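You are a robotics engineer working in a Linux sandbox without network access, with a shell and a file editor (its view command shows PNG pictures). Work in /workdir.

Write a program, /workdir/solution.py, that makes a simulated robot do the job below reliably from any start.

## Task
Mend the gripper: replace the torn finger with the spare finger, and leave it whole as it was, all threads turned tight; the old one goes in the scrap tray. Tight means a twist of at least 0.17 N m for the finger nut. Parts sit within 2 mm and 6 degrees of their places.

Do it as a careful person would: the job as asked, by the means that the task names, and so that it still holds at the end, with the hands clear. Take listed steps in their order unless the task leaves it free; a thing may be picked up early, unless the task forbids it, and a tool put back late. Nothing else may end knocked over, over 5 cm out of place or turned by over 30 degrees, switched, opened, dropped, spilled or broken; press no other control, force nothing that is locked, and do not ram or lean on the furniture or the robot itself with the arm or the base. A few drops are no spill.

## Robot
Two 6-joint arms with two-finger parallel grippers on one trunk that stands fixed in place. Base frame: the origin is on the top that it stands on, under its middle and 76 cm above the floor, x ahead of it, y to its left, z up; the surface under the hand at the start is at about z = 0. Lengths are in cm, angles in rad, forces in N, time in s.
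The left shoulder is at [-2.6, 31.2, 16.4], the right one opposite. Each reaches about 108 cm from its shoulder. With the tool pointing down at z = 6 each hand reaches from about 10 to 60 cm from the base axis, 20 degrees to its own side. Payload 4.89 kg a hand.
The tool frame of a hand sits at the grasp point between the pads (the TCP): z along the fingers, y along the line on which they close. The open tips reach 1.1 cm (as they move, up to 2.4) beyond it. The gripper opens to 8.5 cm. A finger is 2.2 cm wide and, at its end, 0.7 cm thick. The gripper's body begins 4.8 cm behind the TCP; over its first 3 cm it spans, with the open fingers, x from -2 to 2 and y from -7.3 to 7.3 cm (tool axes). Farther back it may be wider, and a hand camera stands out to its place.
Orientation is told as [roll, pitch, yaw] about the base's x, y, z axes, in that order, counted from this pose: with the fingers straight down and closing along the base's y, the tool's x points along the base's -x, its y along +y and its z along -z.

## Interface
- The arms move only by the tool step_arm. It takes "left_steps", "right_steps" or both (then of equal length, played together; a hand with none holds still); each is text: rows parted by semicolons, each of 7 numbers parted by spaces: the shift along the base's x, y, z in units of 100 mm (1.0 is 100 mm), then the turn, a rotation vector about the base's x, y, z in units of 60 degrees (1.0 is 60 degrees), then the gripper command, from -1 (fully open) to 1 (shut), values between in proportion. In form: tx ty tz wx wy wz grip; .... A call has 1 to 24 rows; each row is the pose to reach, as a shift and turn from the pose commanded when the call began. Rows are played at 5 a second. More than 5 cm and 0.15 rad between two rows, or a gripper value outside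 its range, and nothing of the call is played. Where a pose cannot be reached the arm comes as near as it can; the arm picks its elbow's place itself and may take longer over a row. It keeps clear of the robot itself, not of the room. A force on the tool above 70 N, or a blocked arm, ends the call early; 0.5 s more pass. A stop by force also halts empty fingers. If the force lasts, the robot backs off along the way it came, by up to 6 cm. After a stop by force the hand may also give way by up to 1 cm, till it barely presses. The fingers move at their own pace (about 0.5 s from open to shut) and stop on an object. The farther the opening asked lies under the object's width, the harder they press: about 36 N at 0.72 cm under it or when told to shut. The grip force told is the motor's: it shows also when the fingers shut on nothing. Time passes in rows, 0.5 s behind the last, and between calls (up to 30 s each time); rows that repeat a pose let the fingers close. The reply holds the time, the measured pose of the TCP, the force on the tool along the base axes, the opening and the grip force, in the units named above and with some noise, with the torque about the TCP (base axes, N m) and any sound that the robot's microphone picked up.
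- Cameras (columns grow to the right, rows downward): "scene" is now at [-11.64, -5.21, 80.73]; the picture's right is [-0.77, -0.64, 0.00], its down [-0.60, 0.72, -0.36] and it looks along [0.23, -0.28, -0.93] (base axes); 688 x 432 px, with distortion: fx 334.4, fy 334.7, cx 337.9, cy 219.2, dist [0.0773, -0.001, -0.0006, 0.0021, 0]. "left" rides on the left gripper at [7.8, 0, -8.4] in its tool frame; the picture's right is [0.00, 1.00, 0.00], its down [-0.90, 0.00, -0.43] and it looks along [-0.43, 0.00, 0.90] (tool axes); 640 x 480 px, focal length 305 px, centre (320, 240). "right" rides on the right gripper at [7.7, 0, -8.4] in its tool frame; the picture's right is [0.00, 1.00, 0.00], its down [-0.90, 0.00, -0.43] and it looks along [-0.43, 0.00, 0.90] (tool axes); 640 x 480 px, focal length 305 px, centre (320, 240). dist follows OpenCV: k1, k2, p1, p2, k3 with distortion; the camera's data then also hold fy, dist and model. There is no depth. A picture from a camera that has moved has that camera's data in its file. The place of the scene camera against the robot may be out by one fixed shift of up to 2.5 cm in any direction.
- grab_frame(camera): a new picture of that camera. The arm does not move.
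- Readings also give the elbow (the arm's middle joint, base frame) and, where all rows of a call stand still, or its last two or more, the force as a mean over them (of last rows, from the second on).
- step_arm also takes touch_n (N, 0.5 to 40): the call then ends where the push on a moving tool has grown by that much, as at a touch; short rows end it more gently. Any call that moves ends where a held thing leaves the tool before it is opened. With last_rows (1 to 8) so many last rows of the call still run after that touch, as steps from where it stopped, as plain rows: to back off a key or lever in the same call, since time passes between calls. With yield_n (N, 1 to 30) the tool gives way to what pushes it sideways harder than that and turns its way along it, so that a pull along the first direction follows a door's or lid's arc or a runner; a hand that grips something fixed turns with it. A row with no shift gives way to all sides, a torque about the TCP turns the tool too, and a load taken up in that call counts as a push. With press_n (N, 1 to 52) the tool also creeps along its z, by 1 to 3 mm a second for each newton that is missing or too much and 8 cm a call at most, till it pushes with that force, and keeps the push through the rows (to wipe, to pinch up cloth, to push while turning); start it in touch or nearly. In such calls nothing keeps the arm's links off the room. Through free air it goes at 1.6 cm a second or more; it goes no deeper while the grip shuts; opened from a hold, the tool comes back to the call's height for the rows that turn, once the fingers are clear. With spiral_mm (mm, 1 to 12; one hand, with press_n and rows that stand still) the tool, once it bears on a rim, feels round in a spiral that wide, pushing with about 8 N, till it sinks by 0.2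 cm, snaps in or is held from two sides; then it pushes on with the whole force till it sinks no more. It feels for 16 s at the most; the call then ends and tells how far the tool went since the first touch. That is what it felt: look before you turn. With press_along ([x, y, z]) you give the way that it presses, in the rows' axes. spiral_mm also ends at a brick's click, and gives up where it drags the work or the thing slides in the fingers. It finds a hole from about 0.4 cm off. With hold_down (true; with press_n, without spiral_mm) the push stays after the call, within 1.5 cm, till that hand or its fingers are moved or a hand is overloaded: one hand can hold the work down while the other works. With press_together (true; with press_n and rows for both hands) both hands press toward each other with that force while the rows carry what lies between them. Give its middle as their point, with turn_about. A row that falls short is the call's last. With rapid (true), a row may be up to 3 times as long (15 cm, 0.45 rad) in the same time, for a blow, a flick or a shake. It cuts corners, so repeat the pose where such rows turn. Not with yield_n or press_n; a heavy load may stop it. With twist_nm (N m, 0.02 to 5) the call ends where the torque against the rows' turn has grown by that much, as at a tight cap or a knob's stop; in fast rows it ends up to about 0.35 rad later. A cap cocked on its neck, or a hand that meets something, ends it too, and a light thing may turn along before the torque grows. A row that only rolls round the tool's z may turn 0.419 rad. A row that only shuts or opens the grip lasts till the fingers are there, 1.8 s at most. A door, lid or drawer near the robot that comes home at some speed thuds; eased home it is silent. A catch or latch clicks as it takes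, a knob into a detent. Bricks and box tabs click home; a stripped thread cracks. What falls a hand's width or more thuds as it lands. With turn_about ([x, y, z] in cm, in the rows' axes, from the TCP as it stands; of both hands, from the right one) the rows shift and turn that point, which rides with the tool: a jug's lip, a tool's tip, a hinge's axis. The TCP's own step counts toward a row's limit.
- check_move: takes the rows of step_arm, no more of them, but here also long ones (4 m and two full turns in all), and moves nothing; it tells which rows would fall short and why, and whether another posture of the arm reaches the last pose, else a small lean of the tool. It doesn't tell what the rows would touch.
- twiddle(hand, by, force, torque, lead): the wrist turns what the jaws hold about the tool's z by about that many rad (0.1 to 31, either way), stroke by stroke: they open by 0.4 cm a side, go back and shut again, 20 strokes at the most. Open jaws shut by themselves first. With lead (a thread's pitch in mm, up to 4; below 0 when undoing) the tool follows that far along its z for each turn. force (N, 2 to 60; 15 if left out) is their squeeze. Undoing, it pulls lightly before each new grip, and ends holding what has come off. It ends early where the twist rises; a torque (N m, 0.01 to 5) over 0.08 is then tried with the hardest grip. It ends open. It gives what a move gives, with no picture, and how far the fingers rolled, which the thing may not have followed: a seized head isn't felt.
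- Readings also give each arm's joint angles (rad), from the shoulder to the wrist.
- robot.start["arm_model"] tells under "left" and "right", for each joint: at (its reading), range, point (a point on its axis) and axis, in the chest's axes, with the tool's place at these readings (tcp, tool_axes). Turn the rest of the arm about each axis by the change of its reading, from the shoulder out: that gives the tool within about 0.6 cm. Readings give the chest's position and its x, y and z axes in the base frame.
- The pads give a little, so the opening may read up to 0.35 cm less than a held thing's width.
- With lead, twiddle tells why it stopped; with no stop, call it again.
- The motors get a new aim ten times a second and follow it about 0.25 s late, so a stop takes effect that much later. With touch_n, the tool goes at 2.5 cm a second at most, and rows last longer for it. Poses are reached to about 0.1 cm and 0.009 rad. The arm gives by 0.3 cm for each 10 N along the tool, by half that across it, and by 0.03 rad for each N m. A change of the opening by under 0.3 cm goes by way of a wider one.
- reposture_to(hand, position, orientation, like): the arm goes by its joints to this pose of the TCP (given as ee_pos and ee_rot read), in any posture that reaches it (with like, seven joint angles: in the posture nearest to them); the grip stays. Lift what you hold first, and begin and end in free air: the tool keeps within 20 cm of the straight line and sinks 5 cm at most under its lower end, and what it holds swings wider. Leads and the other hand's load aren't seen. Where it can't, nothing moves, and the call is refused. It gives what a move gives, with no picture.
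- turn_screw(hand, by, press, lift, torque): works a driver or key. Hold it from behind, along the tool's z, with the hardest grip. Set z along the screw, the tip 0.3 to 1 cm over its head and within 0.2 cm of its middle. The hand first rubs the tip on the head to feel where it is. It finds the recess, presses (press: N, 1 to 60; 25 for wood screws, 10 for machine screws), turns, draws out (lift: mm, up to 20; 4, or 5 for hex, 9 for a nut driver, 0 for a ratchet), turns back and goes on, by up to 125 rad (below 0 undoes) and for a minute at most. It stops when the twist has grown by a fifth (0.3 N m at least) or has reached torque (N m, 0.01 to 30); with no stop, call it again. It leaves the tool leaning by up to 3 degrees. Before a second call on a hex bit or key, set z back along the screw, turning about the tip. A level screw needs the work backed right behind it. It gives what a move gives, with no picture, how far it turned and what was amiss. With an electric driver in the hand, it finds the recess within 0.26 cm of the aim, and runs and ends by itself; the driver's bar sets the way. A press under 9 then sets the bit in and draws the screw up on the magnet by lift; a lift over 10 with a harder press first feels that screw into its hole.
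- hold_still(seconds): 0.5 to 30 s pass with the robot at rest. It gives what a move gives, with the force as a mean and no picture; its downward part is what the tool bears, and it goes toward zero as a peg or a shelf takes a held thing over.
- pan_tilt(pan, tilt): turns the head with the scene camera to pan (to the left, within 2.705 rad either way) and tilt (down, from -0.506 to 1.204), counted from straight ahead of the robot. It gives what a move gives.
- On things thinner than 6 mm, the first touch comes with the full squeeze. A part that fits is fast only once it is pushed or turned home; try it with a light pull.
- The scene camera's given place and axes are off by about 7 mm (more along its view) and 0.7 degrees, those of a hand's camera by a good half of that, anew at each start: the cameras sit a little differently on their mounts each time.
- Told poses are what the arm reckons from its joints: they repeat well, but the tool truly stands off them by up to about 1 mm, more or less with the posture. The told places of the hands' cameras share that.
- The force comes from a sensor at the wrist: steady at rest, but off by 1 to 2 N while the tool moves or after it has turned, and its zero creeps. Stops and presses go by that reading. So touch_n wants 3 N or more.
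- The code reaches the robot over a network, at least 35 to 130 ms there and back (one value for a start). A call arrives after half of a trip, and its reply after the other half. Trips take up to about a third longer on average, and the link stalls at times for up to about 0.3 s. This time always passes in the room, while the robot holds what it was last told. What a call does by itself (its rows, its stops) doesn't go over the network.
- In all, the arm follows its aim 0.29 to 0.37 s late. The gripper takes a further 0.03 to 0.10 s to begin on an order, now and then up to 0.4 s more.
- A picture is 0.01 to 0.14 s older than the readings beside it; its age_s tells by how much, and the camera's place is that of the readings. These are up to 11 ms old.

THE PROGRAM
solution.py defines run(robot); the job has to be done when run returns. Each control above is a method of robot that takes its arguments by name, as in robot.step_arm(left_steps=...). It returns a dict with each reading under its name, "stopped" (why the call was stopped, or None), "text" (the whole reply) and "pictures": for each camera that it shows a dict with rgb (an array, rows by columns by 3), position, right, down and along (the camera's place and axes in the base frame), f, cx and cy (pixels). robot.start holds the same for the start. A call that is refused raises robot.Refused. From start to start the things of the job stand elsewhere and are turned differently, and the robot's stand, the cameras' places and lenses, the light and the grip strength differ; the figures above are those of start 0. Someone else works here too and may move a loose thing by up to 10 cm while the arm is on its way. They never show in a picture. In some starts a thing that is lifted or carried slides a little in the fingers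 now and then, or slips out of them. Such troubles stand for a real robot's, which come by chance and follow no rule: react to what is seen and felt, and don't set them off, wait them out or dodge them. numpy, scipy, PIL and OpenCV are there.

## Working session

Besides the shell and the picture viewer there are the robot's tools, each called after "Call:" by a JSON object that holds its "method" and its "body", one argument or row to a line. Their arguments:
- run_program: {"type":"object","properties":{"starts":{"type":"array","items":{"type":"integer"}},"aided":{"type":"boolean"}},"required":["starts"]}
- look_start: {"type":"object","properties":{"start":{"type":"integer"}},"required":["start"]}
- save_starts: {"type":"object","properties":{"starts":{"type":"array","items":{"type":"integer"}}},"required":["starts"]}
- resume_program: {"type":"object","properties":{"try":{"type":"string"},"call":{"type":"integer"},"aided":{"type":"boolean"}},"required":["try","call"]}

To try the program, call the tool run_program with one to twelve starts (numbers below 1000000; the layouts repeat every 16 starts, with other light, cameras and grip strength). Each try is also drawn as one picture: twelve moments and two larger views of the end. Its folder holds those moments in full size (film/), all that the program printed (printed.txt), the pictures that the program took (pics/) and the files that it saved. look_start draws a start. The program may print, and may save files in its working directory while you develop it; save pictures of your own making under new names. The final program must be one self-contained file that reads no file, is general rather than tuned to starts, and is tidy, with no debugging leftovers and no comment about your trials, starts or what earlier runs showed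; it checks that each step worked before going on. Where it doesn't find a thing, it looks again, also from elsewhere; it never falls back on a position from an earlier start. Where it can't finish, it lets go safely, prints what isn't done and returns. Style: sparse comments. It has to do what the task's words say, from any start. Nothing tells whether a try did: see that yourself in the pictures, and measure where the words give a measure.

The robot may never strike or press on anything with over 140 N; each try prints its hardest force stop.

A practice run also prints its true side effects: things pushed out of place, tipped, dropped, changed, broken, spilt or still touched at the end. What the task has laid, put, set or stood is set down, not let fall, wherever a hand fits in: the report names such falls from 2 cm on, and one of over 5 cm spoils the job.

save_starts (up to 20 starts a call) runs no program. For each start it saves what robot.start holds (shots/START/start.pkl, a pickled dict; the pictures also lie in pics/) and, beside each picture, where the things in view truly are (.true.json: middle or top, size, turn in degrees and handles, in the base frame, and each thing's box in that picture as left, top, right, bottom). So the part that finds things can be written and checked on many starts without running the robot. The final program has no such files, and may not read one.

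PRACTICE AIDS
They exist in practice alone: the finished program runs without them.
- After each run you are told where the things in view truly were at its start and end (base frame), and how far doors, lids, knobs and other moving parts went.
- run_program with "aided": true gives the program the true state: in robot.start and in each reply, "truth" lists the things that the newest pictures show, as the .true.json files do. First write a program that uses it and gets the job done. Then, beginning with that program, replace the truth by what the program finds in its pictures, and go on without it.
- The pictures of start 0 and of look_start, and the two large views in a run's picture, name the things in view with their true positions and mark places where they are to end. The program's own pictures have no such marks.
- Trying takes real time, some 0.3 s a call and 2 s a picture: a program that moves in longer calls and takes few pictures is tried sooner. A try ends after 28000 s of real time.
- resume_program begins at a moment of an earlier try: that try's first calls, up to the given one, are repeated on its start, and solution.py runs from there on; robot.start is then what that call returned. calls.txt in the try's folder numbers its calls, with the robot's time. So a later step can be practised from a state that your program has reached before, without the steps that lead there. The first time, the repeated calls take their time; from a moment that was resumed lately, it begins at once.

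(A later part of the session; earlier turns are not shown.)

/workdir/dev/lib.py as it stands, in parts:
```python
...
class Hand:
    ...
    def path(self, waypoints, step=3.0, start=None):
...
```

View /tmp/c422.png

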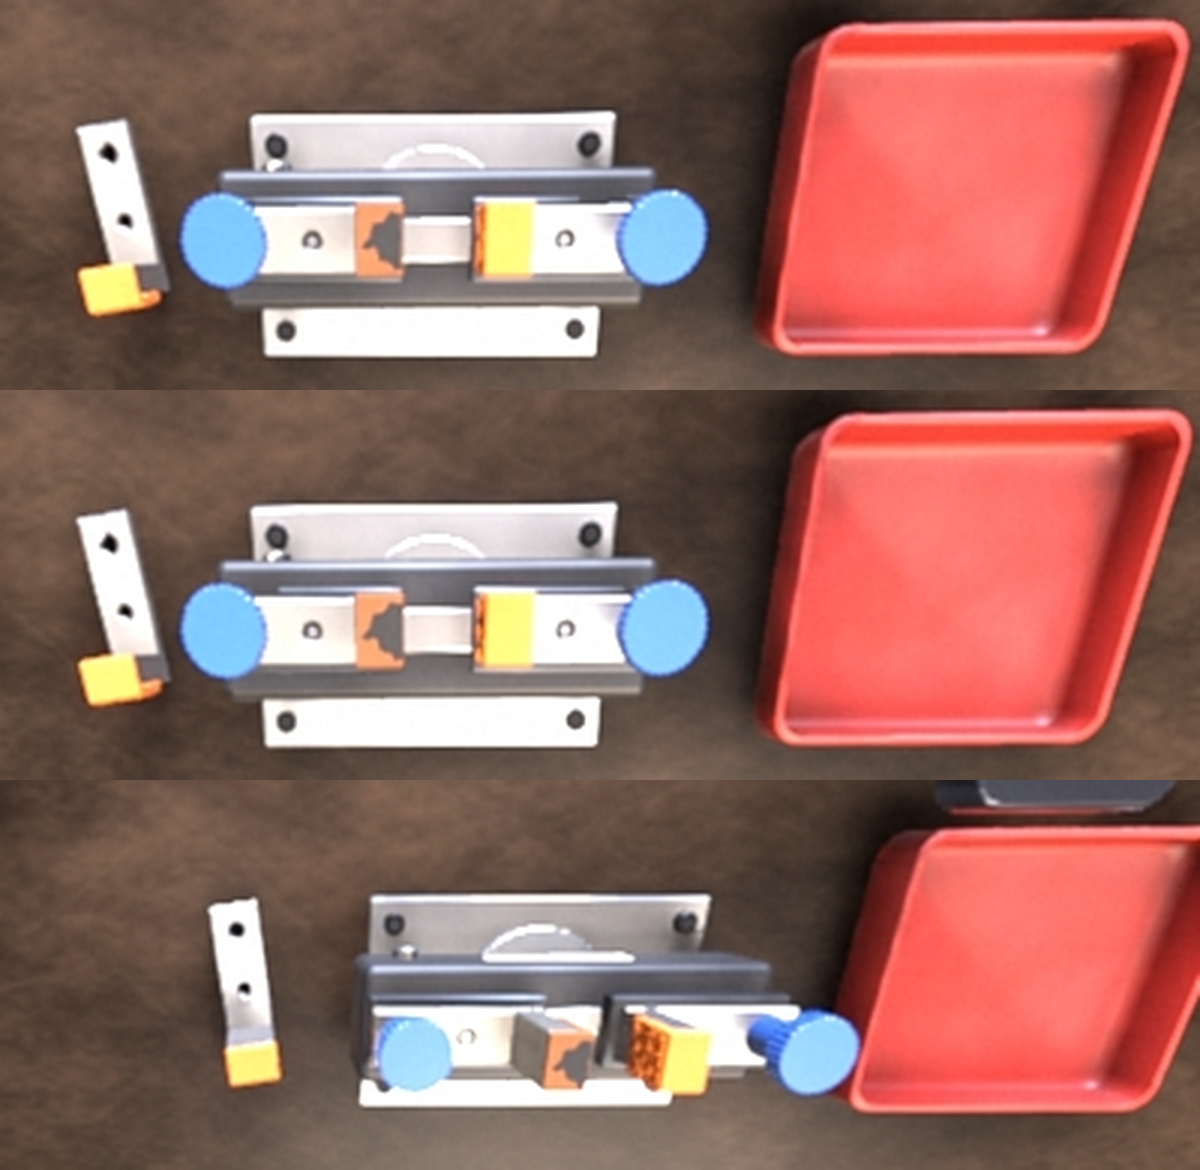

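```bash
cd /workdir && sed -n 1,420p dev/p3_job.py
```

```text
# ---------------------------------------------------------------- job

GRIP_DEPTH = 0.7    # how far beyond the TCP a part is best held
PLAY = 0.8          # room left on each side of a part when the jaws open
WORK_AREA = 20      # radius round the gripper under repair
TIGHT = 0.17        # N m that a nut has to bear
ARM_FOOT = Pegs((11, 0, 20))
COMPASS = [turn(a * EZ) @ EX for a in np.arange(16) * np.pi / 8]
HEAD_WIDTH, FINGER_WIDTH = 2 * Nut.HEAD, 2 * Finger.HALF


def square_grip(shape, T):
    """Tool pose for the grip in which an upright part is fitted: from above, the camera over the part's +x."""
    return T @ pose(np.array(shape.grips[0][0]) + GRIP_DEPTH * EZ, np.diag([1.0, -1.0, -1.0]))


@lru_cache(None)
def regrasps(shape, way, next_way):
    """Grips, best first, in which a part lying one way up can be taken and left another way up.

    Each is the tool's pose in the part's frame, with the width held.
    """
    T, goal = (shape.resting(up, 0, np.zeros(2)) for up in (way, next_way))
    options = []
    for (point, axis, width), side in product(shape.grips, (1, -1)):
        y = side * T[:3, :3] @ axis
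        slants = np.abs([y[2], goal[2, :3] @ axis])
        if slants.max() > 0.72:
            continue
        shut = jaws(round(width, 1))
        for pitch, depth, aside in product(np.arange(-6, 7) * 0.16, (GRIP_DEPTH, 1.4, 2.0), (0, 0.6)):
            z = turn(pitch * y) @ unit(y * y[2] - EZ)
            x = np.cross(y, z)
            grip = inv(T) @ pose(apply(T, point) - depth * z + aside * np.sign(x[2]) * x, np.c_[x, y, z])
            tilts = np.array([np.pi - lean(P @ grip) for P in (T, goal)])
            heights = (apply(P @ grip, solid.skin)[:, 2].min() for P in (T, goal) for solid in (shut, WRIST))
            if (tilts.max() < 1 and shut.distance(apply(inv(grip), shape.solid.skin)).min() > -0.1
                    and min(heights) > 0.2):
                cost = tilts @ tilts + slants @ slants + 0.2 * (depth + aside) + 0.3 * (point != shape.grips[0][0])
                options.append((-cost, grip, width))
    return [option[1:] for option in best_first(options)]


def nearest_ways(shape, T):
    """The ways up in which a part can rest, starting with the one nearest to a pose."""
    return sorted(shape.up_ways, key=lambda way: -T[2, :3] @ way)


def way_up(shape, T):
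    way = nearest_ways(shape, T)[0]
    return way if T[2, :3] @ way > 0.997 else tuple(T[2, :3].round(2))


def viewpoint(point, yaw, height):
    """Tool pose at a height above a point from which the camera sees it in front of the jaws."""
    R = downward(yaw)
    return pose(point + height * EZ - (5.0 - 0.3 * max(height - 10, 0)) * R[:, 0], R)


def search_offset(misses):
    """Where to aim after some misses of the stud: at its middle, then on two rings round it."""
    radius = (0, 0.06, 0.06, 0.06, 0.06, 0.06, 0, 0.1, 0.1, 0.1, 0.1, 0.1)[misses % 12]
    return radius * turn(2.4 * misses * EZ) @ EX


def gap_between(a, A, b, B):
    if np.linalg.norm((A - B)[:2, 3]) > 35:
        return np.inf
    return min(b.distance(apply(inv(B) @ A, a.skin)).min(), a.distance(apply(inv(A) @ B, b.skin)).min())


class Job:
    def __init__(self, robot):
        self.hand, self.other = Hand(robot, "left"), Hand(robot, "right")
        self.posts = [MAST, (ARM_FOOT, pose(self.other.base))]
        self.mounts, self.offset = [], np.eye(4)
        self.bench, self.body, self.centre, self.seat, self.sound = None, [], None, None, None
        self.places = {}
        self.load, self.in_hand, self.bias, self.merit, self.slid = None, None, None, 0.0, False
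        self.failed_grips, self.fallen, self.misses, self.todo = [], None, 0, []

    # ------------------------------------------------------------ seeing

    def things(self, but=None):
        return self.body + [(shape.solid, T) for shape, T in self.places.items() if shape is not but]

    def look(self, at=None):
        """A picture, with the jaws, the load and all that is on the gripper except `at` known to stand in the way."""
        view = View(self.hand.picture())
        if self.bench is None:
            self.mounts.append(inv(self.hand.tool) @ view.told)
        mounts = np.array(self.mounts)
        mount = pose(mounts[:, :3, 3].mean(0), Rotation.from_matrix(mounts[:, :3, :3]).mean().as_matrix())
        view.tool, view.offset = view.told @ inv(mount), self.offset
        screens = [(jaws(round(self.hand.gap, 1)), view.tool)] + self.body
        in_way = [(shape, T) for shape, T in self.places.items() if T[2, 3] > SEAT - 1]
        in_way += [(self.load, view.tool @ self.in_hand)] if self.load else []
        if self.bench:
            view.screens = screens + [(shape.solid, T) for shape, T in in_way]
            self.bench.note(view)
        view.screens = screens + [(shape.solid, T) for shape, T in in_way if shape is not at]
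        return view

    def views_from(self, poses, at=None):
        for T in poses:
            try:
                self.travel(T)
            except Blocked:
                continue
            yield self.look(at)

    def views_of(self, point, height, at=None, count=4):
        now = self.hand.angles(self.hand.aim)[2]
        yaws = sorted(self.hand.easy_yaw(point) + np.array([-2.3, -0.8, 0.8, 2.3]), key=lambda yaw: abs(yaw - now))
        return islice(self.views_from([viewpoint(point, yaw, height) for yaw in yaws], at), count)

    def spot(self, view, shape, near=None):
        """Poses at which a view seems to show a loose thing, best first, each with its likeness."""
        if shape is TRAY:
            return spot_tray(view)
        found = [(score, T) for score, T in spot_part(view, shape, near) if not self.is_twin(view, shape, T)]
        for k, (score, T) in enumerate(found):
            if near is None and score > HINT and self.in_tray(shape, T):
                found[k] = refit([view], shape, shifted(T, (TRAY.FLOOR - apply(T, shape.solid.skin)[:, 2].min()) * EZ))
        return best_first(found)

    def is_twin(self, view, shape, T):
        """Whether what looks like one of the two loose fingers is the other one."""
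        if shape is NUT:
            return False
        rubber, twin = rubber_left(view, T), self.places.get(SPARE if shape is TORN else TORN)
        return (rubber is not None and (rubber < 0.8) != shape.worn
                or twin is not None and np.linalg.norm(apply(T, shape.middle) - apply(twin, shape.middle)) < 1.5)

    def inspect(self, shape, point):
        """Likeness and pose of a thing near a point. Unless one view is clear, three are weighed together."""
        def near(found):
            return [(score, T) for score, T in found if np.linalg.norm((apply(T, shape.middle) - point)[:2]) < 8][:4]

        views, found = [], []
        for view in self.views_of(point, 15, shape, 3):
            views.append(view)
            found = best_first(found + near(self.spot(view, shape)))
            if found and found[0][0] >= CERTAIN:
                return found[0]
        if shape is not TRAY:
            leaning = [refit(views, shape, T, LEANING) for v in views for _, T in near(self.spot(v, shape, point))]
            found += near([(0, self.places[shape])] if shape in self.places else [])
            found = [refit(views, shape, T) for _, T in found] + [(score - 0.04, T) for score, T in leaning]
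        return best_first(found + [(0.0, None)])[0]

    def spot_on_stud(self, shape):
        """Pose of a part that sits on the stud or is caught on it; else None."""
        self.places.pop(shape, None)
        view = self.look_at_stud(shape)
        if shape is NUT:
            half_on = shifted(self.seat, (Finger.FOOT + ENGAGE / 2) * EZ)
            score, T = refit([view], NUT, half_on, (0.05, 0.05, 0.5, *LEVEL))
            T = shifted(self.seat, np.clip(T[2, 3] - SEAT, Finger.FOOT, Finger.FOOT + 2 * ENGAGE) * EZ)
        else:
            score, T = refit([view], shape, self.seat, FREE)
            distance, angle = apart(T, self.seat)
            if score > SURE and distance < 0.45 and angle < 0.07:
                T = self.seat
            else:
                caught = [self.seat @ turned(pose(z * EZ, turn(yaw * EZ)), turn(-pitch * EY), Finger.HEEL * EX)
                          for z, yaw, pitch in product((0, 0.4, 0.8), np.arange(-3, 4) * 0.15, (0, 0.11, 0.22, 0.33))]
                score, T = best_first(refit([view], shape, T, FREE) for T in caught)[0]
        if score < SURE:
            return None
        self.places[shape] = T
        return T

    def on_stud(self, T):
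        return T[2, 3] > SEAT - 1 and np.linalg.norm((T - self.seat)[:2, 3]) < 4

    def in_tray(self, shape, T):
        if TRAY not in self.places:
            return False
        X = apply(inv(self.places[TRAY]) @ T, shape.solid.skin)
        return (np.abs(X[:, :2]) < (6, 5)).all() and X[:, 2].min() < TRAY.FLOOR + 1

    def search(self, shape, spots):
        """Whether a thing is seen from above some spots, each given as point, height and number of views."""
        tried = []
        for view in chain.from_iterable(self.views_of(point, height, shape, count) for point, height, count in spots):
            for score, T in self.spot(view, shape)[:3]:
                point = apply(T, shape.middle) * (1, 1, 0)
                if score < CERTAIN or np.linalg.norm(point - view.camera[:3, 3]) > 28:
                    # Outside the work area something tall may stand, so the hand goes there only on good grounds.
                    enough = FAINT if np.linalg.norm(point - self.centre) < WORK_AREA else SURE
                    if score < enough or any(np.linalg.norm(point - p) < 3 for p in tried):
                        continue
                    tried.append(point)
                    score, T = self.inspect(shape, point)
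                if score > (HINT + SURE) / 2:
                    self.places[shape] = T
                    return True
        return False

    def find(self, shape):
        """Look for a loose thing where it last was, then round the gripper and on it, then farther off."""
        last, spots = self.places.pop(shape, None), [(self.centre, 27, 4)]
        if last is not None:
            if self.on_stud(last) and (T := self.spot_on_stud(shape)) is not None:
                return T
            point = apply(last, shape.middle) * (1, 1, 0)
            spots = [(point, 15, 1), (point, 24, 3)] + spots
        if not self.search(shape, spots):
            if shape in (TORN, SPARE) and self.clear_carriage(shape):
                return self.find(shape)
            if not self.search(shape, [(self.centre + d, 22, 2) for d in (-13 * EY, 10 * EX, -8 * EX, 18 * EY)]):
                raise Failure(f"the {shape.name} was not found")
        return self.places[shape]

    # ------------------------------------------------------------ moving

    def clearance(self, tool, gap, but=None):
        """Least distance from the hand to the known things, with a little credit at the bench."""
        parts = (jaws(round(gap, 1)), WRIST)
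        least = min(apply(tool, solid.skin)[:, 2].min() for solid in parts) + 0.3
        return min([least] + [gap_between(a, tool, b, B) for a in parts for b, B in self.things(but)])

    def clear(self, tool, margin):
        if self.load:
            T = tool @ self.in_hand
            if any(gap_between(self.load.solid, T, b, B) < 1.8 * margin for b, B in self.things() + [MAST]):
                return False
        gaps = {round(self.hand.gap), round(max(self.hand.opening, self.hand.gap))}
        return all(self.clearance(tool, gap) > margin for gap in gaps)

    def route(self, target):
        """Waypoints to a pose: up, across at the lowest height that is clear, and down."""
        hand = self.hand
        hang = 2.5
        if self.load:
            skin = apply(self.in_hand, self.load.solid.skin)
            hang = max(hang, *(-(skin @ T[2, :3]).min() for T in (hand.aim, target)))
        low = [0.5] if apart(target, hand.aim)[0] < 3 else []
        heights = sorted({max(hang + h, min(hand.aim[2, 3], target[2, 3])) for h in low + [4.5, 8.5, 14, 20]})
        for detour, height in product((0, 14), heights):
            a, b = raised(hand.aim, height), raised(target, height)
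            poses = hand.path([b], start=a)
            middle = poses[len(poses) // 2]
            across = [shifted(middle, detour * unit(middle[:3, 3] * (1, 1, 0) + 8 * EX)), b] if detour else [b]
            down = [target] if b[2, 3] > target[2, 3] else []
            if all(self.clear(T, 1.0) for T in hand.path(across, 2.0, a)[::-2]):
                if not all(self.clear(T, 0.25) for T in hand.path(down, 2.0, b)):
                    break
                waypoints = ([a] if a[2, 3] > hand.aim[2, 3] else []) + across + down
                if hand.can_follow(waypoints):
                    return waypoints
                if not hand.can_be_at(target):
                    break
        raise Blocked("there is no clear way for the arm")

    def travel(self, target):
        self.hand.go(*self.route(target))

    # ------------------------------------------------------------ survey

    def survey(self):
        """Find the gripper, calibrate the hand's camera on its two nuts, and find the tray and the spare."""
        hand = self.hand
        self.bench, self.body, self.places, self.offset = None, [], {}, np.eye(4)
        stands = [pose((x, y, 30), downward(0)) for x, y in ((22, -12), (22, 10), (34, -12), (34, 10), (16, -22))]
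        first, nuts = next(((v, nuts) for v in self.views_from(stands) if (nuts := spot_nut_pair(v))), (None, None))
        if not nuts:
            raise Failure("the gripper to be mended was not found")
        top = SEAT + Finger.FOOT + NUT.TOP
        nuts = [pose(first.on_plane(first.project(apply(T, NUT.TOP * EZ)), top) - NUT.TOP * EZ) for T in nuts]
        middle = (nuts[0][:3, 3] + nuts[1][:3, 3]) / 2 + NUT.TOP * EZ
        easy, views, share = hand.easy_yaw(middle), [first], 0.0
        for view in self.views_from([viewpoint(middle, easy + yaw, height)
                                     for yaw, height in ((-0.6, 8), (-2.2, 14), (-1.0, 18), (1.4, 8))]):
            view.offset = first.offset
            views.append(view)
            nuts, share = fit(views, [(NUT, T, (1, 1, 0.01, *LEVEL)) for T in nuts], (14, 8, 4, 2, 1.5), True)
        if len(views) < 3 or share < 0.6:
            raise Failure("the gripper could not be measured")
        self.offset = first.offset
        a, b = (T[:3, 3] - Finger.FOOT * EZ for T in nuts)
        seats = [pose(p, turn(heading(p - q) * EZ)) for p, q in ((a, b), (b, a))]
        rubber = [np.median([r for v in views if (r := rubber_left(v, T)) is not None] or [1]) for T in seats]
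        if abs(rubber[0] - rubber[1]) < 0.15:
            raise Failure("neither finger looks torn")
        self.seat, self.sound = seats if rubber[0] < rubber[1] else seats[::-1]
        self.centre = (a + b) / 2 * (1, 1, 0)
        self.body = [(gripper_body(np.linalg.norm(a - b) / 2), pose(self.centre, self.sound[:3, :3])),
                     (SPARE.solid, self.sound), (NUT.solid, shifted(self.sound, Finger.FOOT * EZ))]
        self.places = {TORN: self.seat, NUT: shifted(self.seat, Finger.FOOT * EZ)}
        self.bench = Bench(self.centre)
        for view in views:
            view.screens += self.things()
            self.bench.note(view)
        for shape in (TRAY, SPARE):
            T = next((T for v in views for score, T in self.spot(v, shape) if score > CERTAIN), None)
            self.places[shape] = self.find(shape) if T is None else T
        # The stud is measured by its nut from the very posture in which parts will be set on it.
        score, T = refit([self.look_at_stud(NUT)], NUT, self.places[NUT], (0.3, 0.3, 0.001, *LEVEL))
        if score < SURE:
            raise Failure("the nut could not be measured")
        self.seat = shifted(self.seat, (T - self.places[NUT])[:3, 3])
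        self.places.update({TORN: self.seat, NUT: shifted(self.seat, Finger.FOOT * EZ)})

    def look_at_stud(self, at):
        self.travel(shifted(square_grip(SPARE, self.seat), 4.2 * EZ))
        return self.look(at)

    # ------------------------------------------------------------ picking

    def grip(self, shape, tool, width):
        """Lower the open jaws round a part and shut them; the part is then the load."""
        hand, on_bench = self.hand, not self.on_stud(self.places[shape])
        hand.opening, self.fallen = width + 2 * PLAY, None
        self.failed_grips += [tool] * on_bench
        self.travel(shifted(tool, 4.2 * EZ))
        if on_bench:
            score, T = refit([self.look(shape)], shape, self.places[shape])
            if score < HINT:
                raise Blocked(f"the {shape.name} is no longer in its place")
            tool, self.places[shape] = T @ inv(self.places[shape]) @ tool, T
        if hand.go(shifted(tool, 3.5 * EZ), tool, step=0.5, touch_n=5):
            raise Blocked(f"the jaws met something at the {shape.name}")
        hand.set_opening(0)
        if abs(hand.gap - width) > 0.25:
            hand.set_opening(max(hand.gap, width) + 2 * PLAY)
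            raise Missed(f"the jaws missed the {shape.name}")
        view = self.look(shape)
        self.load, self.in_hand, hand.holding = shape, inv(view.tool) @ self.places.pop(shape), True
        self.failed_grips, self.slid = [], False
        if shape is not NUT:
            R = self.in_hand[:3, :3]
            axis = R[:, np.abs(R[1]).argmax()]
            self.in_hand = turned(self.in_hand, swing(axis, np.sign(axis[1]) * EY), np.zeros(3))
        point = min((apply(self.in_hand, p) for p, _, w in shape.grips if w == width), key=np.linalg.norm)
        self.in_hand = shifted(self.in_hand, -point[1] * EY)
        # The part has not left its known place yet, which tells how far this kind of fit is off.
        self.merit, seen = spot_in_hand(view, shape, self.in_hand, False)
        self.bias = inv(seen) @ self.in_hand

    def check_load(self):
        """See where the load is in the jaws. Returns whether it has moved since it was last seen."""
        expected = self.in_hand @ inv(self.bias)
        merit, seen = spot_in_hand(self.look(self.load), self.load, expected, True)
        if seen is not expected and merit > 0.65 * self.merit:
            self.in_hand = seen @ self.bias
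        moved = seen is not expected or merit < 0.45 * self.merit
        self.slid |= moved
        return moved

    def is_untried(self, tool):
        return all(distance > 1 or angle > 0.3 for distance, angle in (apart(tool, T) for T in self.failed_grips))

    def has_room(self, shape, tool, width):
        """Whether the jaws can come down on a part, or leave it, with the tool at a pose."""
        ways = ((0, width), (0, width + 2 * PLAY), (2, width + 2 * PLAY), (5, width + 2 * PLAY))
        return (self.hand.winding(tool) < 3.0 and self.hand.wrist_height(tool) > 16.5 and self.is_untried(tool)
                and all(self.clearance(shifted(tool, up * EZ), gap, shape) > 0.45 for up, gap in ways)
                and self.over_bare_bench(tool) and self.hand.can_be_at(tool))

    def over_bare_bench(self, tool):
        X = apply(tool, WRIST.skin)
        return self.bench.bare_under(X[X[:, 2] < 4]).all()

    def square_way(self, shape, T):
        """The pose of an upright part, a nut's turned as needed, at which the square grip is possible; else None."""
        turns = [T]
        if shape is NUT:
            turns = [pose(T[:3, 3], self.seat[:3, :3] @ turn(-a * EZ)) for a in np.arange(8) * np.pi / 4]
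        return next((T for T in turns if self.has_room(shape, square_grip(shape, T), shape.grips[0][2])), None)

    def some_grip(self, shape, T, next_ways):
        """A possible grip on a part at T from which it can be left one of some ways up: tool pose, width, that way."""
        for way in next_ways:
            refused = []
            for grip, width in regrasps(shape, way_up(shape, T), way):
                if all(distance > 0.5 or angle > 0.1 for distance, angle in (apart(grip, other) for other in refused)):
                    if self.has_room(shape, T @ grip, width):
                        return T @ grip, width, way
                    refused.append(grip)
        return None

    def pick_up(self, shape, next_ways):
        """Grip a part so that it can be left one of some ways up, and return that way. Else make room round it."""
        T = self.places[shape]
        if found := self.some_grip(shape, T, next_ways):
            self.grip(shape, *found[:2])
            return found[2]
        for other in (NUT, SPARE):
            P = None if other is shape else self.places.get(other)
            if P is not None and not self.on_stud(P) and gap_between(other.solid, P, shape.solid, T) < 4:
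                if found := self.some_grip(other, self.find(other), other.up_ways):
                    self.grip(other, *found[:2])
                    self.put_down(found[2])
                    break
        else:
            self.drag(shape)
        raise Blocked(f"the {shape.name} lies where it cannot be gripped")

    def drag(self, shape):
        """Press the shut jaws lightly on a part and draw it along the bench toward more room."""
        hand, T, options = self.hand, self.places[shape], []
        middle, skin = apply(T, shape.middle) * (1, 1, 0), apply(T, shape.solid.skin)

        def room_toward(d):
            gaps = [min(gap_between(shape.solid, shifted(T, s * d), b, B) for b, B in self.things(shape) + self.posts)
                    for s in (1, 2.5, 5)]
            return np.minimum(gaps, 4).sum() + 8 * self.bench.bare_under(middle + np.outer(np.arange(3, 9), d)).mean()

        stroke = 4.5 * max(COMPASS, key=room_toward)
        leans = [np.zeros(3)] + [tilt * axis for tilt, axis in product((0.45, 0.8), COMPASS[::2])]
        for point, tilt, facing in product({grip[0] for grip in shape.grips}, leans, COMPASS):
            point, R = apply(T, point), turn(tilt) @ downward(heading(facing))
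            point[2] = skin[np.linalg.norm((skin - point)[:, :2], axis=1) < 1.2, 2].max()
            tips = jaws(0).skin @ R.T
            tool = pose(point - tips[tips[:, 2] < tips[:, 2].min() + 0.2].mean(0), R)
            gap = min(gap_between(a, tool, b, B) for a, (b, B) in product((jaws(0), WRIST), self.posts))
```

Call:
{"method": "save_starts", "body": {
  "starts": [500,501,502,503,504,505,506,507,508,509,510,511,512,513,514,515,516,517,518,519]
}}

```text
shots/500: start.pkl, pics/000_scene.true.json, pics/000_right.true.json, pics/000_left.true.json
shots/501: start.pkl, pics/000_scene.true.json, pics/000_right.true.json, pics/000_left.true.json
shots/502: start.pkl, pics/000_scene.true.json, pics/000_right.true.json, pics/000_left.true.json
shots/503: start.pkl, pics/000_scene.true.json, pics/000_right.true.json, pics/000_left.true.json
shots/504: start.pkl, pics/000_scene.true.json, pics/000_right.true.json, pics/000_left.true.json
shots/505: start.pkl, pics/000_scene.true.json, pics/000_right.true.json, pics/000_left.true.json
shots/506: start.pkl, pics/000_scene.true.json, pics/000_right.true.json, pics/000_left.true.json
shots/507: start.pkl, pics/000_scene.true.json, pics/000_right.true.json, pics/000_left.true.json
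shots/508: start.pkl, pics/000_scene.true.json, pics/000_right.true.json, pics/000_left.true.json
shots/509: start.pkl, pics/000_scene.true.json, pics/000_right.true.json, pics/000_left.true.json
shots/510: start.pkl, pics/000_scene.true.json, pics/000_right.true.json, pics/000_left.true.json
shots/511: start.pkl, pics/000_scene.true.json, pics/000_right.true.json, pics/000_left.true.json
shots/512: start.pkl, pics/000_scene.true.json, pics/000_right.true.json, pics/000_left.true.json
shots/513: start.pkl, pics/000_scene.true.json, pics/000_right.true.json, pics/000_left.true.json
shots/514: start.pkl, pics/000_scene.true.json, pics/000_right.true.json, pics/000_left.true.json
shots/515: start.pkl, pics/000_scene.true.json, pics/000_right.true.json, pics/000_left.true.json
shots/516: start.pkl, pics/000_scene.true.json, pics/000_right.true.json, pics/000_left.true.json
shots/517: start.pkl, pics/000_scene.true.json, pics/000_right.true.json, pics/000_left.true.json
shots/518: start.pkl, pics/000_scene.true.json, pics/000_right.true.json, pics/000_left.true.json
shots/519: start.pkl, pics/000_scene.true.json, pics/000_right.true.json, pics/000_left.true.json
```

```bash
cd /workdir && ls shots | tr '\n' ' '; ls shots/$(ls shots | head -1) shots/$(ls shots | head -1)/pics; ls runs | wc -l; nproc; cat runs/031_start422/pics/007_left.json; sed -n 420,800p dev/p3_job.py
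```

```text
0 1 10 11 12 13 14 15 16 17 18 2 20 29 3 34 4 45 5 50 500 501 502 503 504 505 506 507 508 509 510 511 512 513 514 515 516 517 518 519 6 7 8 9 shots/0:
pics
start.pkl

shots/0/pics:
000_left.json
000_left.png
000_left.true.json
000_right.json
000_right.png
000_right.true.json
000_scene.json
000_scene.png
000_scene.true.json
90
2
{"position": [14.34, -11.99, 38.48], "right": [0.0014, 1.0, 0.0003], "down": [0.9021, -0.0014, 0.4314], "along": [0.4314, -0.0003, -0.9021], "f": 305.0, "cx": 320.0, "cy": 240.0, "age_s": 0.046}            gap = min(gap_between(a, tool, b, B) for a, (b, B) in product((jaws(0), WRIST), self.posts))
            if gap > -3:
                options.append((min(gap, 1) - np.linalg.norm(tilt), tool))
        for _, tool in best_first(options):
            if self.has_room(shape, tool, 0) and self.has_room(shape, shifted(tool, stroke), 0):
                self.failed_grips.append(tool)
                hand.opening = 0
                self.travel(shifted(tool, 4.2 * EZ))
                hand.go(shifted(tool, -0.8 * EZ), step=0.3, touch_n=3)
                hand.go(shifted(hand.aim, stroke), step=0.3, press_n=4, press_along=[0, 0, -1])
                return
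        raise Failure(f"the {shape.name} lies out of reach")

    def clear_carriage(self, shape):
        """Feel along the carriage for a finger that has fallen onto it. Returns whether one was moved to the bench."""
        hand, R = self.hand, square_grip(shape, self.seat)[:3, :3]
        spots = (pose((*xy, tool_tip(0) + 0.2), R) for xy in self.free_spots(shape))
        spot = next((T for T in spots if self.has_room(shape, T, 2 * FINGER_WIDTH)), None)
        if spot is None or any(self.on_stud(T) for T in self.places.values()):
            return False
        for along in (Finger.PIN, Finger.BACK - 0.4):
            tool, hand.opening = pose(apply(self.seat, (along, 0, tool_tip(0) + 0.4)), R), 6
            self.travel(shifted(tool, 7 * EZ))
            hand.go(tool, step=0.5, touch_n=5)
            hand.set_opening(0)
            if hand.gap > 0.75 and not hand.go(shifted(hand.aim, 7 * EZ), step=0.5, touch_n=12):
                self.travel(raised(spot, hand.aim[2, 3]))
                hand.go(shifted(spot, -0.6 * EZ), step=0.2, touch_n=3)
                self.places[shape] = shape.resting(UPRIGHT, 0, spot[:2, 3])
            hand.set_opening(hand.gap + 3 * PLAY)
            hand.lift(7)
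            if shape in self.places:
                return True
        return False

    def fetch(self, shape, T):
        """Take a part found at T in the square grip, first moving it clear or standing it up where that is needed."""
        for _ in range(5):
            if way_up(shape, T) == UPRIGHT and (P := self.square_way(shape, T)) is not None:
                self.places[shape] = P
                return self.grip(shape, square_grip(shape, P), shape.grips[0][2])
            self.put_down(self.pick_up(shape, [UPRIGHT, shape.brink, *nearest_ways(shape, T)]))
            T = self.find(shape)
        raise Blocked(f"the {shape.name} does not stay upright")

    # ------------------------------------------------------------ placing

    def let_go(self):
        hand = self.hand
        self.places[self.load], self.load = hand.tool @ self.in_hand, None
        hand.set_opening(hand.gap + 2 * PLAY)

    def lower(self, T):
        """Bring the load down to the pose T until it touches."""
        hand, shape = self.hand, self.load
        self.travel(shifted(T, 3.5 * EZ) @ inv(self.in_hand))
        if self.in_tray(shape, T):
            if refit([self.look()], TRAY, self.places[TRAY], (0.3, 0.3, 0.1, 0.005, 0.005, 0.05))[0] < HINT:
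                raise Blocked("the scrap tray is no longer in its place")
        elif self.check_load():
            if not self.can_leave(T):
                raise Blocked(f"the {shape.name} has turned in the jaws")
            self.travel(shifted(T, 2.5 * EZ) @ inv(self.in_hand))
        tool = T @ inv(self.in_hand)
        if not (hand.go(shifted(tool, 1.2 * EZ), step=0.4, touch_n=3)
                or hand.go(shifted(tool, -0.9 * EZ), step=0.14, touch_n=3)):
            raise Blocked(f"the {shape.name} found no footing")

    def set_down(self, T):
        try:
            self.lower(T)
        except Blocked:
            self.failed_grips.append(T @ inv(self.in_hand))
            raise
        self.let_go()
        self.hand.lift(4)

    def free_spots(self, shape, count=6):
        """Roomy spots on the bench, best first."""
        room, cells = self.bench.room(), self.bench.cells
        for solid, T in self.things() + self.posts:
            room = np.minimum(room, solid.distance(apply(inv(T), cells + 0.3 * EZ)))
        worth = np.minimum(room, 5.5) - 0.05 * np.linalg.norm(cells - self.seat[:3, 3] * (1, 1, 0), axis=1)
        worth[room < (2.5 if shape is NUT else 3.5)] = -np.inf
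        for _ in range(count):
            if worth.max() == -np.inf:
                return
            best = cells[worth.argmax()]
            worth[np.linalg.norm(cells - best, axis=1) < 4] = -np.inf
            yield best[:2]

    def can_leave(self, T):
        tool = shifted(T, 0.6 * EZ) @ inv(self.in_hand)
        return self.hand.winding(tool) < 2.85 and self.has_room(self.load, tool, self.hand.gap)

    def can_take_again(self, shape, T, way):
        if way == UPRIGHT:
            return self.square_way(shape, T) is not None
        next_way = UPRIGHT if regrasps(shape, way, UPRIGHT) else shape.brink
        return way == shape.brink or self.some_grip(shape, T, [next_way]) is not None

    def placement(self, xy, way, floor=0.0):
        """A pose at a spot in which the load can be left and, on the bench, be taken again; else None."""
        hand, shape, options = self.hand, self.load, []
        for yaw in np.arange(16) * np.pi / 8:
            T = shifted(shape.resting(way, yaw, xy), floor * EZ)
            tool = T @ inv(self.in_hand)
            under_arm = self.bench.bare_under(apply(tool, np.outer(np.arange(6, 36, 2), -EZ)))
            options.append((2 * under_arm.mean() - 0.3 * abs(hand.angles(tool) - hand.angles(hand.aim))[2], T))
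        return next((T for _, T in best_first(options)
                     if self.can_leave(T) and (floor or self.can_take_again(shape, T, way))), None)

    def load_ways(self):
        """The ways up in which the load can rest, starting with the one for which the tool tilts least."""
        return nearest_ways(self.load, pose(R=TOOL_DOWN) @ self.in_hand)

    def put_down(self, way=UPRIGHT):
        """Leave the load at a roomy spot, if possible a given way up."""
        shape, spots = self.load, list(self.free_spots(self.load))
        for way, xy in product(dict.fromkeys([way, *self.load_ways()]), spots):
            if (T := self.placement(xy, way)) is not None:
                with suppress(Blocked):
                    self.set_down(T)
                if not self.load:
                    return
                self.hand.lift(2)
        self.failed_grips = []
        raise Blocked(f"there is no place to leave the {shape.name}")

    def holds(self, shape):
        """Whether a part is in the jaws; any other is put down."""
        if self.load and self.load is not shape:
            self.put_down()
        return self.load is shape

    def sits_square(self):
        distance, angle = apart(inv(self.in_hand), square_grip(self.load, np.eye(4)))
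        # A nut has to be on the axis of the wrist to be turned.
        return distance < 1.2 and angle < 0.2 and not (self.slid and self.load is NUT)

    def line_up(self, T):
        """Hold the load at T. The joints move in small steps, so try slight leans until one lands it well."""
        hand = self.hand
        across = np.cross(unit((T[:3, 3] - hand.base) * (1, 1, 0)), EZ)
        for tilt in (0, 0.002, -0.002, 0.001, -0.001, 0.003, -0.003, 0):
            tool = turned(T, turn(tilt * np.cross(across, EZ)), T[:3, 3]) @ inv(self.in_hand)
            hand.go(shifted(tool, 0.6 * EZ), tool)
            if abs((hand.tool @ self.in_hand - T)[:3, 3] @ across) < 0.025:
                break

    def hover(self, T):
        """Bring the load in the square grip over T and see that it still sits well in the jaws."""
        shape = self.load
        if self.sits_square():
            self.travel(shifted(T, 1.2 * EZ) @ inv(self.in_hand))
            self.check_load()
        if not self.sits_square():
            self.put_down()
            raise Blocked(f"the {shape.name} does not sit square in the jaws")
        self.line_up(T)

    # ------------------------------------------------------------ steps

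    def unscrew(self):
        """Undo the nut on the stud and lift it off."""
        hand = self.hand
        self.grip(NUT, square_grip(NUT, self.places[NUT]), HEAD_WIDTH)
        self.places[NUT], self.load = hand.tool @ self.in_hand, None
        forces = (20, 20, 40, 60, 60)
        if not any("come off" in hand.twiddle(by=-31, force=force, torque=0.5, lead=-1.0) for force in forces):
            raise Blocked("the nut does not come off")
        del self.places[NUT]
        self.load, hand.opening, hand.holding = NUT, 0, True
        hand.lift(3, step=0.7)
        self.check_load()

    def remove_nut(self):
        if not self.load:
            if not self.on_stud(self.find(NUT)):
                return
            self.unscrew()
        self.put_down()

    def scrapped(self):
        """Whether the torn finger is seen to lie in the tray."""
        score, T = self.inspect(TORN, self.find(TRAY)[:3, 3])
        inside = score > FAINT and self.in_tray(TORN, T)
        if inside or score > HINT:
            self.places[TORN] = T
        return inside

    def scrap_torn_finger(self):
        hand, ways = self.hand, []
        if self.holds(TORN):
            self.find(TRAY)
        elif TORN in self.places and self.on_stud(self.places[TORN]):
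            self.places[TORN] = self.seat
            try:
                self.grip(TORN, square_grip(TORN, self.seat), FINGER_WIDTH)
            except Missed:
                del self.places[TORN]
                raise
            hand.lift(3, step=0.5)
        elif self.scrapped() and not (self.fallen is TORN and self.some_grip(TORN, self.places[TORN], TORN.up_ways)):
            return
        else:
            ways = [self.pick_up(TORN, nearest_ways(TORN, self.find(TORN)))]
        for way in dict.fromkeys(ways + self.load_ways()):
            if (T := self.placement(self.places[TRAY][:2, 3], way, TRAY.FLOOR)) is not None:
                self.set_down(T)
                break
        else:
            self.put_down()
        if not self.scrapped():
            raise Blocked("the torn finger is not in the scrap tray")

    def push_onto_stud(self):
        """Lower the held spare over stud and pin. Returns whether it went down to the seat."""
        hand = self.hand

        def height():
            return (hand.tool @ self.in_hand - self.seat)[2, 3]

        self.hover(self.seat @ pose(search_offset(self.misses) + (-0.02, 0, Finger.FOOT + STUD + 0.4)))
        touched = hand.go(shifted(hand.aim, -0.9 * EZ), step=0.11, touch_n=3)
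        if self.check_load() or touched:
            return False
        for _ in range(4):
            if not hand.go(shifted(hand.aim, -(height() + 0.15) * EZ), step=0.11, touch_n=3) or height() < 0.1:
                break
            hand.rest()
            hand.go(shifted(hand.aim, np.clip(0.02 * hand.force * (1, 1, 0), -0.08, 0.08) + 0.15 * EZ))
        self.check_load()
        return height() < 0.4

    def fit_spare(self):
        if not self.holds(SPARE):
            T = self.find(SPARE)
            if T is self.seat:
                return
            self.fetch(SPARE, T)
        if not self.push_onto_stud():
            self.misses += 1
            if self.misses % (2 if self.slid else 6) == 0:
                self.hand.lift(2.5)
                self.put_down()
            raise Blocked("the spare finger does not go onto the stud")
        self.let_go()
        T = self.spot_on_stud(SPARE)
        if T is not self.seat:
            self.places.setdefault(SPARE, shifted(self.seat, STUD * EZ))
            raise Blocked("the spare finger is not on its seat")

    def thread_holds(self):
        return self.hand.go(shifted(self.hand.aim, 0.6 * EZ), step=0.11, touch_n=5)

    def start_thread(self):
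        """Get the nut a turn onto the stud, with the jaws shut on it."""
        hand = self.hand
        if not self.holds(NUT):
            T = self.find(NUT)
            self.fetch(NUT, T)
            if self.on_stud(T) and self.thread_holds():
                return
        self.hover(shifted(self.seat, search_offset(self.misses) + (Finger.FOOT + ENGAGE + 0.6) * EZ))
        hand.go(shifted(hand.aim, -1.1 * EZ), step=0.11, touch_n=3)
        hand.roll(5.0, 0.28, press_n=3)
        if not self.thread_holds():
            self.misses += 1
            raise Blocked("the nut does not take the thread")

    def tighten(self):
        """Turn the nut between the open jaws on in small steps. Returns whether it comes to bear a steady twist."""
        hand, twists, steady = self.hand, [0, 0], 0
        zero = np.mean([hand.twist_against(0) for _ in range(4)])
        hand.set_opening(0)
        while abs(hand.gap - HEAD_WIDTH) < 0.25 and steady < 1.2 * TIGHT and len(twists) < 30:
            twists.append(hand.twist_against(0.03) - zero)
            steady = max(steady, np.median(twists[-3:]))
        hand.set_opening(HEAD_WIDTH + 1.0)
        return steady > TIGHT

    def screw_home(self):
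        """Run the nut between the jaws down its thread and tighten it. Returns whether it is tight."""
        hand = self.hand
        for run_down in range(6):
            if hand.twiddle(by=31, force=15, torque=1.5 * TIGHT, lead=1.0) or run_down > 1:
                hand.go(pose(hand.aim[:3, 3], downward(hand.easy_yaw(hand.aim[:3, 3]))))
                if self.tighten():
                    return True
        return False

    def screw_nut_on(self):
        self.start_thread()
        self.places[NUT], self.load = shifted(self.seat, Finger.FOOT * EZ), None
        tight = self.screw_home()
        self.hand.lift(4)
        T = self.find(NUT)
        if not (tight and self.on_stud(T)):
            raise Blocked("the nut does not get tight")
        if T[2, 3] > SEAT + Finger.FOOT + 0.6 * ENGAGE:
            self.unscrew()
            raise Blocked("the nut jams before it is home")

    def tighten_other_nut(self):
        hand, tool = self.hand, square_grip(NUT, shifted(self.sound, Finger.FOOT * EZ))
        hand.opening = HEAD_WIDTH + 2 * PLAY
        self.travel(shifted(tool, 4.2 * EZ))
        if hand.go(tool, step=0.5, touch_n=5):
            raise Blocked("the jaws met something at the other nut")
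        if not (self.tighten() or self.screw_home()):
            raise Blocked("the other nut does not get tight")
        hand.lift(4)

    def recover(self):
        """After a mishap, note what was lost and lift the hand clear."""
        hand = self.hand
        if self.load and not hand.holding:
            T = hand.tool @ self.in_hand
            self.places[self.load] = self.seat if self.on_stud(T) else self.load.resting(UPRIGHT, 0, T[:2, 3])
            hand.opening, self.fallen, self.load = 3.5, self.load, None
        if hand.aim[2, 3] > 17:
            return
        if not self.load:
            hand.go(hand.retreat(4.2), step=1.5)
        elif hand.go(hand.retreat(2.5), step=0.5, touch_n=12):
            self.let_go()
            hand.lift(4.2)

    def insist(self, step):
        """Repeat a step until it works: often after small mishaps, twice more when a search has failed."""
        self.misses, patience = 0, 24
        while True:
            try:
                if patience < 24:
                    self.recover()
                return step()
            except Failure as failure:
                patience -= 1 if isinstance(failure, (Blocked, Slipped)) else 8
                if patience <= 0:
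                    raise

    def work(self):
        steps = {"find the parts": self.survey,
                 "take the nut off": self.remove_nut,
                 "put the torn finger in the scrap tray": self.scrap_torn_finger,
                 "fit the spare finger": self.fit_spare,
                 "screw its nut on tight": self.screw_nut_on,
                 "tighten the other finger's nut": self.tighten_other_nut,
                 "see that the torn finger is still in the tray": self.scrap_torn_finger}
        self.todo = list(steps)
        # Every move is checked against the other arm, so parking it only makes more room.
        with suppress(Blocked):
            self.other.park()
        for step in steps.values():
            self.insist(step)
            self.todo.pop(0)
        self.hand.go(raised(self.hand.aim, 23))

    def give_up(self):
        """Set down whatever is held and lift the hand clear."""
        hand = self.hand
        with suppress(Failure):
            self.recover()
            if self.load:
                self.put_down(self.load_ways()[0])
        with suppress(Failure):
            if self.load and hand.holding:
                hand.go(shifted(hand.aim, -hand.aim[2, 3] * EZ), step=0.4, touch_n=4)
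                self.let_go()
        with suppress(Failure):
            hand.go(raised(hand.aim, 20))


def run(robot):
    job = Job(robot)
    try:
        job.work()
    except Exception as failure:
        job.give_up()
        print(f"Stopped: {failure}. Not done: {', '.join(job.todo)}.")
```

```bash
cd /workdir && cat > /tmp/expo.py <<'E'
import glob,os,sys,numpy as np,cv2,json
from PIL import Image
rows={}
for d in sorted(glob.glob('shots/*'))+sorted(glob.glob('runs/*')):
    f=d+'/pics/000_left.png'
    if not os.path.exists(f): continue
    s=int(d.split('start')[-1]) if 'runs' in d else int(d.split('/')[1])
    if s in rows and 'runs' not in d: continue
    if s in rows and rows[s][0]: continue
    a=np.array(Image.open(f).convert('RGB')).astype(float)
    fing=np.r_[a[420:470,60:130].reshape(-1,3),a[420:470,510:580].reshape(-1,3)]
    g=a[...,1]
    lap=cv2.Laplacian(g,cv2.CV_64F)
    noise=np.median(np.abs(lap))
    sharp=np.percentile(np.abs(lap),99)/ (g.std())
    rows[s]=('runs' in d, np.median(a[:330].reshape(-1,3),0), np.median(fing,0), (a.max(2)>=250).mean(), noise, sharp)
np.set_printoptions(precision=0,suppress=True)
for s,r in sorted(rows.items(),key=lambda kv:kv[1][1].mean()):
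    if len(sys.argv)>1 and False: continue
    print(s,'R' if r[0] else '-',r[1],r[2],'%.2f n%.1f s%.2f'%r[3:])
E
python3 /tmp/expo.py
```

```text
10 - [49. 46. 42.] [58. 58. 64.] 0.00 n2.0 s2.40
200 R [51. 46. 40.] [45. 47. 51.] 0.00 n3.0 s0.63
508 - [53. 49. 44.] [53. 53. 53.] 0.00 n4.0 s2.56
16 - [48. 49. 50.] [37. 40. 46.] 0.00 n4.0 s2.80
502 - [54. 50. 46.] [42. 42. 48.] 0.00 n5.0 s2.37
416 R [56. 52. 43.] [56. 61. 71.] 0.01 n3.0 s3.79
510 - [56. 53. 43.] [29. 27. 27.] 0.00 n5.0 s1.15
415 R [53. 52. 47.] [56. 57. 58.] 0.00 n4.0 s0.78
501 - [55. 52. 46.] [60. 61. 69.] 0.03 n5.0 s3.69
114 R [56. 53. 45.] [42. 45. 49.] 0.00 n4.0 s1.95
212 R [59. 53. 42.] [45. 46. 47.] 0.01 n3.0 s1.01
0 R [56. 53. 47.] [49. 47. 47.] 0.01 n2.0 s0.92
3 R [56. 54. 47.] [37. 38. 42.] 0.00 n4.0 s0.95
417 R [56. 53. 48.] [57. 59. 67.] 0.02 n4.0 s2.42
14 - [57. 54. 49.] [23. 24. 27.] 0.00 n6.0 s1.95
412 R [59. 53. 48.] [51. 51. 54.] 0.00 n5.0 s3.98
45 - [61. 55. 45.] [41. 41. 46.] 0.00 n3.0 s3.72
518 - [51. 56. 55.] [53. 62. 75.] 0.02 n3.0 s1.65
306 R [58. 55. 50.] [63. 64. 74.] 0.02 n3.0 s1.16
307 R [56. 57. 55.] [56. 61. 70.] 0.03 n3.0 s2.46
420 R [61. 58. 50.] [30. 31. 34.] 0.00 n4.0 s2.29
2 R [59. 58. 53.] [63. 62. 64.] 0.04 n5.0 s2.48
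500 - [60. 57. 54.] [62. 61. 65.] 0.00 n5.0 s0.79
418 R [61. 57. 54.] [63. 64. 67.] 0.01 n2.0 s1.08
509 - [60. 58. 55.] [34. 33. 36.] 0.00 n3.0 s0.81
112 R [69. 57. 47.] [78. 74. 75.] 0.06 n3.0 s0.64
1 R [62. 59. 53.] [45. 45. 52.] 0.01 n4.0 s6.61
310 R [66. 57. 52.] [57. 57. 62.] 0.00 n4.0 s1.84
50 - [62. 61. 53.] [59. 61. 64.] 0.03 n5.0 s1.85
308 R [60. 60. 56.] [52. 54. 58.] 0.00 n3.0 s1.57
421 R [63. 61. 52.] [63. 63. 63.] 0.03 n3.0 s0.79
110 R [60. 60. 57.] [59. 62. 71.] 0.04 n3.0 s3.70
17 - [70. 60. 49.] [40. 40. 45.] 0.03 n7.0 s2.23
511 - [66. 61. 53.] [54. 55. 61.] 0.03 n6.0 s0.81
513 - [68. 61. 51.] [70. 69. 70.] 0.04 n4.0 s2.85
414 R [65. 61. 54.] [28. 27. 28.] 0.00 n5.0 s1.34
515 - [64. 62. 55.] [32. 33. 37.] 0.00 n3.0 s1.58
507 - [64. 62. 56.] [42. 43. 48.] 0.01 n2.0 s1.34
519 - [66. 63. 54.] [57. 59. 66.] 0.05 n3.0 s1.64
204 R [74. 61. 48.] [71. 66. 67.] 0.05 n5.0 s1.59
305 R [66. 63. 54.] [49. 51. 52.] 0.00 n4.0 s0.93
419 R [68. 64. 52.] [56. 60. 66.] 0.03 n3.0 s1.06
8 - [68. 61. 56.] [68. 65. 67.] 0.02 n3.0 s3.38
413 R [68. 63. 54.] [47. 50. 53.] 0.05 n3.0 s1.79
11 - [64. 63. 60.] [58. 63. 74.] 0.04 n6.0 s0.99
517 - [66. 64. 57.] [67. 69. 73.] 0.06 n3.0 s3.29
202 R [71. 64. 52.] [56. 56. 58.] 0.05 n5.0 s4.24
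34 - [69. 63. 57.] [44. 42. 44.] 0.00 n5.0 s1.82
4 R [66. 64. 60.] [70. 73. 77.] 0.07 n3.0 s2.28
12 R [73. 64. 54.] [44. 40. 42.] 0.05 n3.0 s1.32
111 R [68. 65. 59.] [69. 71. 73.] 0.05 n3.0 s1.83
309 R [67. 66. 59.] [56. 58. 61.] 0.04 n4.0 s3.91
512 - [71. 66. 56.] [39. 41. 47.] 0.06 n3.0 s2.69
423 R [67. 65. 61.] [45. 46. 49.] 0.05 n4.0 s0.84
13 - [73. 65. 56.] [38. 35. 34.] 0.00 n2.0 s1.38
18 - [73. 67. 55.] [52. 53. 51.] 0.05 n3.0 s2.45
514 - [67. 65. 63.] [65. 63. 63.] 0.05 n5.0 s1.32
205 R [75. 67. 54.] [68. 67. 71.] 0.07 n3.0 s1.88
7 R [68. 66. 63.] [56. 56. 60.] 0.02 n5.0 s1.94
6 R [70. 67. 61.] [42. 43. 47.] 0.05 n3.0 s2.10
104 R [73. 68. 58.] [52. 54. 62.] 0.05 n4.0 s1.36
201 R [73. 66. 61.] [53. 54. 63.] 0.05 n5.0 s1.24
408 R [71. 67. 63.] [58. 55. 53.] 0.04 n4.0 s1.37
506 - [74. 69. 59.] [64. 61. 59.] 0.06 n3.0 s2.17
113 R [71. 69. 62.] [54. 55. 58.] 0.00 n4.0 s0.71
411 R [72. 68. 62.] [49. 47. 50.] 0.03 n3.0 s1.78
20 - [68. 67. 68.] [46. 49. 57.] 0.04 n3.0 s0.72
105 R [77. 69. 57.] [32. 31. 33.] 0.08 n3.0 s2.68
15 - [73. 70. 61.] [45. 45. 47.] 0.01 n6.0 s1.72
410 R [77. 69. 58.] [84. 86. 95.] 0.09 n4.0 s4.10
207 R [72. 71. 62.] [36. 36. 38.] 0.05 n5.0 s4.16
505 - [79. 70. 58.] [72. 73. 75.] 0.09 n4.0 s2.35
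107 R [73. 72. 62.] [37. 38. 41.] 0.00 n4.0 s3.41
208 R [76. 69. 62.] [66. 65. 67.] 0.09 n4.0 s3.23
304 R [75. 71. 61.] [38. 38. 42.] 0.00 n4.0 s2.14
203 R [74. 69. 65.] [53. 51. 52.] 0.06 n5.0 s1.75
209 R [70. 71. 67.] [48. 51. 58.] 0.04 n4.0 s1.65
210 R [70. 69. 70.] [82. 83. 92.] 0.09 n6.0 s4.08
109 R [77. 71. 63.] [48. 49. 55.] 0.06 n6.0 s1.09
206 R [82. 76. 60.] [67. 66. 65.] 0.07 n3.0 s3.41
211 R [75. 76. 70.] [50. 55. 62.] 0.05 n5.0 s1.31
9 - [83. 76. 64.] [42. 41. 42.] 0.07 n6.0 s3.73
213 R [74. 76. 75.] [58. 62. 70.] 0.09 n4.0 s1.50
504 - [83. 78. 65.] [69. 74. 82.] 0.07 n4.0 s2.48
516 - [82. 76. 69.] [47. 44. 44.] 0.11 n3.0 s2.40
409 R [81. 76. 70.] [85. 80. 75.] 0.07 n4.0 s1.42
29 - [81. 77. 74.] [39. 39. 42.] 0.07 n3.0 s0.95
503 - [80. 81. 75.] [52. 56. 63.] 0.07 n3.0 s2.22
311 R [81. 79. 83.] [47. 49. 59.] 0.09 n3.0 s2.14
5 R [88. 86. 72.] [39. 40. 42.] 0.07 n3.0 s3.18
106 R [94. 82. 72.] [72. 68. 68.] 0.08 n5.0 s1.74
422 R [120. 105.  88.] [116. 112. 117.] 0.20 n3.0 s1.58
```

Call:
{"method": "save_starts", "body": {
  "starts": [520,521,522,523,524,525,526,527,528,529,530,531,532,533,534,535,536,537,538,539]
}}

```text
shots/520: start.pkl, pics/000_scene.true.json, pics/000_right.true.json, pics/000_left.true.json
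shots/521: start.pkl, pics/000_scene.true.json, pics/000_right.true.json, pics/000_left.true.json
shots/522: start.pkl, pics/000_scene.true.json, pics/000_right.true.json, pics/000_left.true.json
shots/523: start.pkl, pics/000_scene.true.json, pics/000_right.true.json, pics/000_left.true.json
shots/524: start.pkl, pics/000_scene.true.json, pics/000_right.true.json, pics/000_left.true.json
shots/525: start.pkl, pics/000_scene.true.json, pics/000_right.true.json, pics/000_left.true.json
shots/526: start.pkl, pics/000_scene.true.json, pics/000_right.true.json, pics/000_left.true.json
shots/527: start.pkl, pics/000_scene.true.json, pics/000_right.true.json, pics/000_left.true.json
shots/528: start.pkl, pics/000_scene.true.json, pics/000_right.true.json, pics/000_left.true.json
shots/529: start.pkl, pics/000_scene.true.json, pics/000_right.true.json, pics/000_left.true.json
shots/530: start.pkl, pics/000_scene.true.json, pics/000_right.true.json, pics/000_left.true.json
shots/531: start.pkl, pics/000_scene.true.json, pics/000_right.true.json, pics/000_left.true.json
shots/532: start.pkl, pics/000_scene.true.json, pics/000_right.true.json, pics/000_left.true.json
shots/533: start.pkl, pics/000_scene.true.json, pics/000_right.true.json, pics/000_left.true.json
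shots/534: start.pkl, pics/000_scene.true.json, pics/000_right.true.json, pics/000_left.true.json
shots/535: start.pkl, pics/000_scene.true.json, pics/000_right.true.json, pics/000_left.true.json
shots/536: start.pkl, pics/000_scene.true.json, pics/000_right.true.json, pics/000_left.true.json
shots/537: start.pkl, pics/000_scene.true.json, pics/000_right.true.json, pics/000_left.true.json
shots/538: start.pkl, pics/000_scene.true.json, pics/000_right.true.json, pics/000_left.true.json
shots/539: start.pkl, pics/000_scene.true.json, pics/000_right.true.json, pics/000_left.true.json
```

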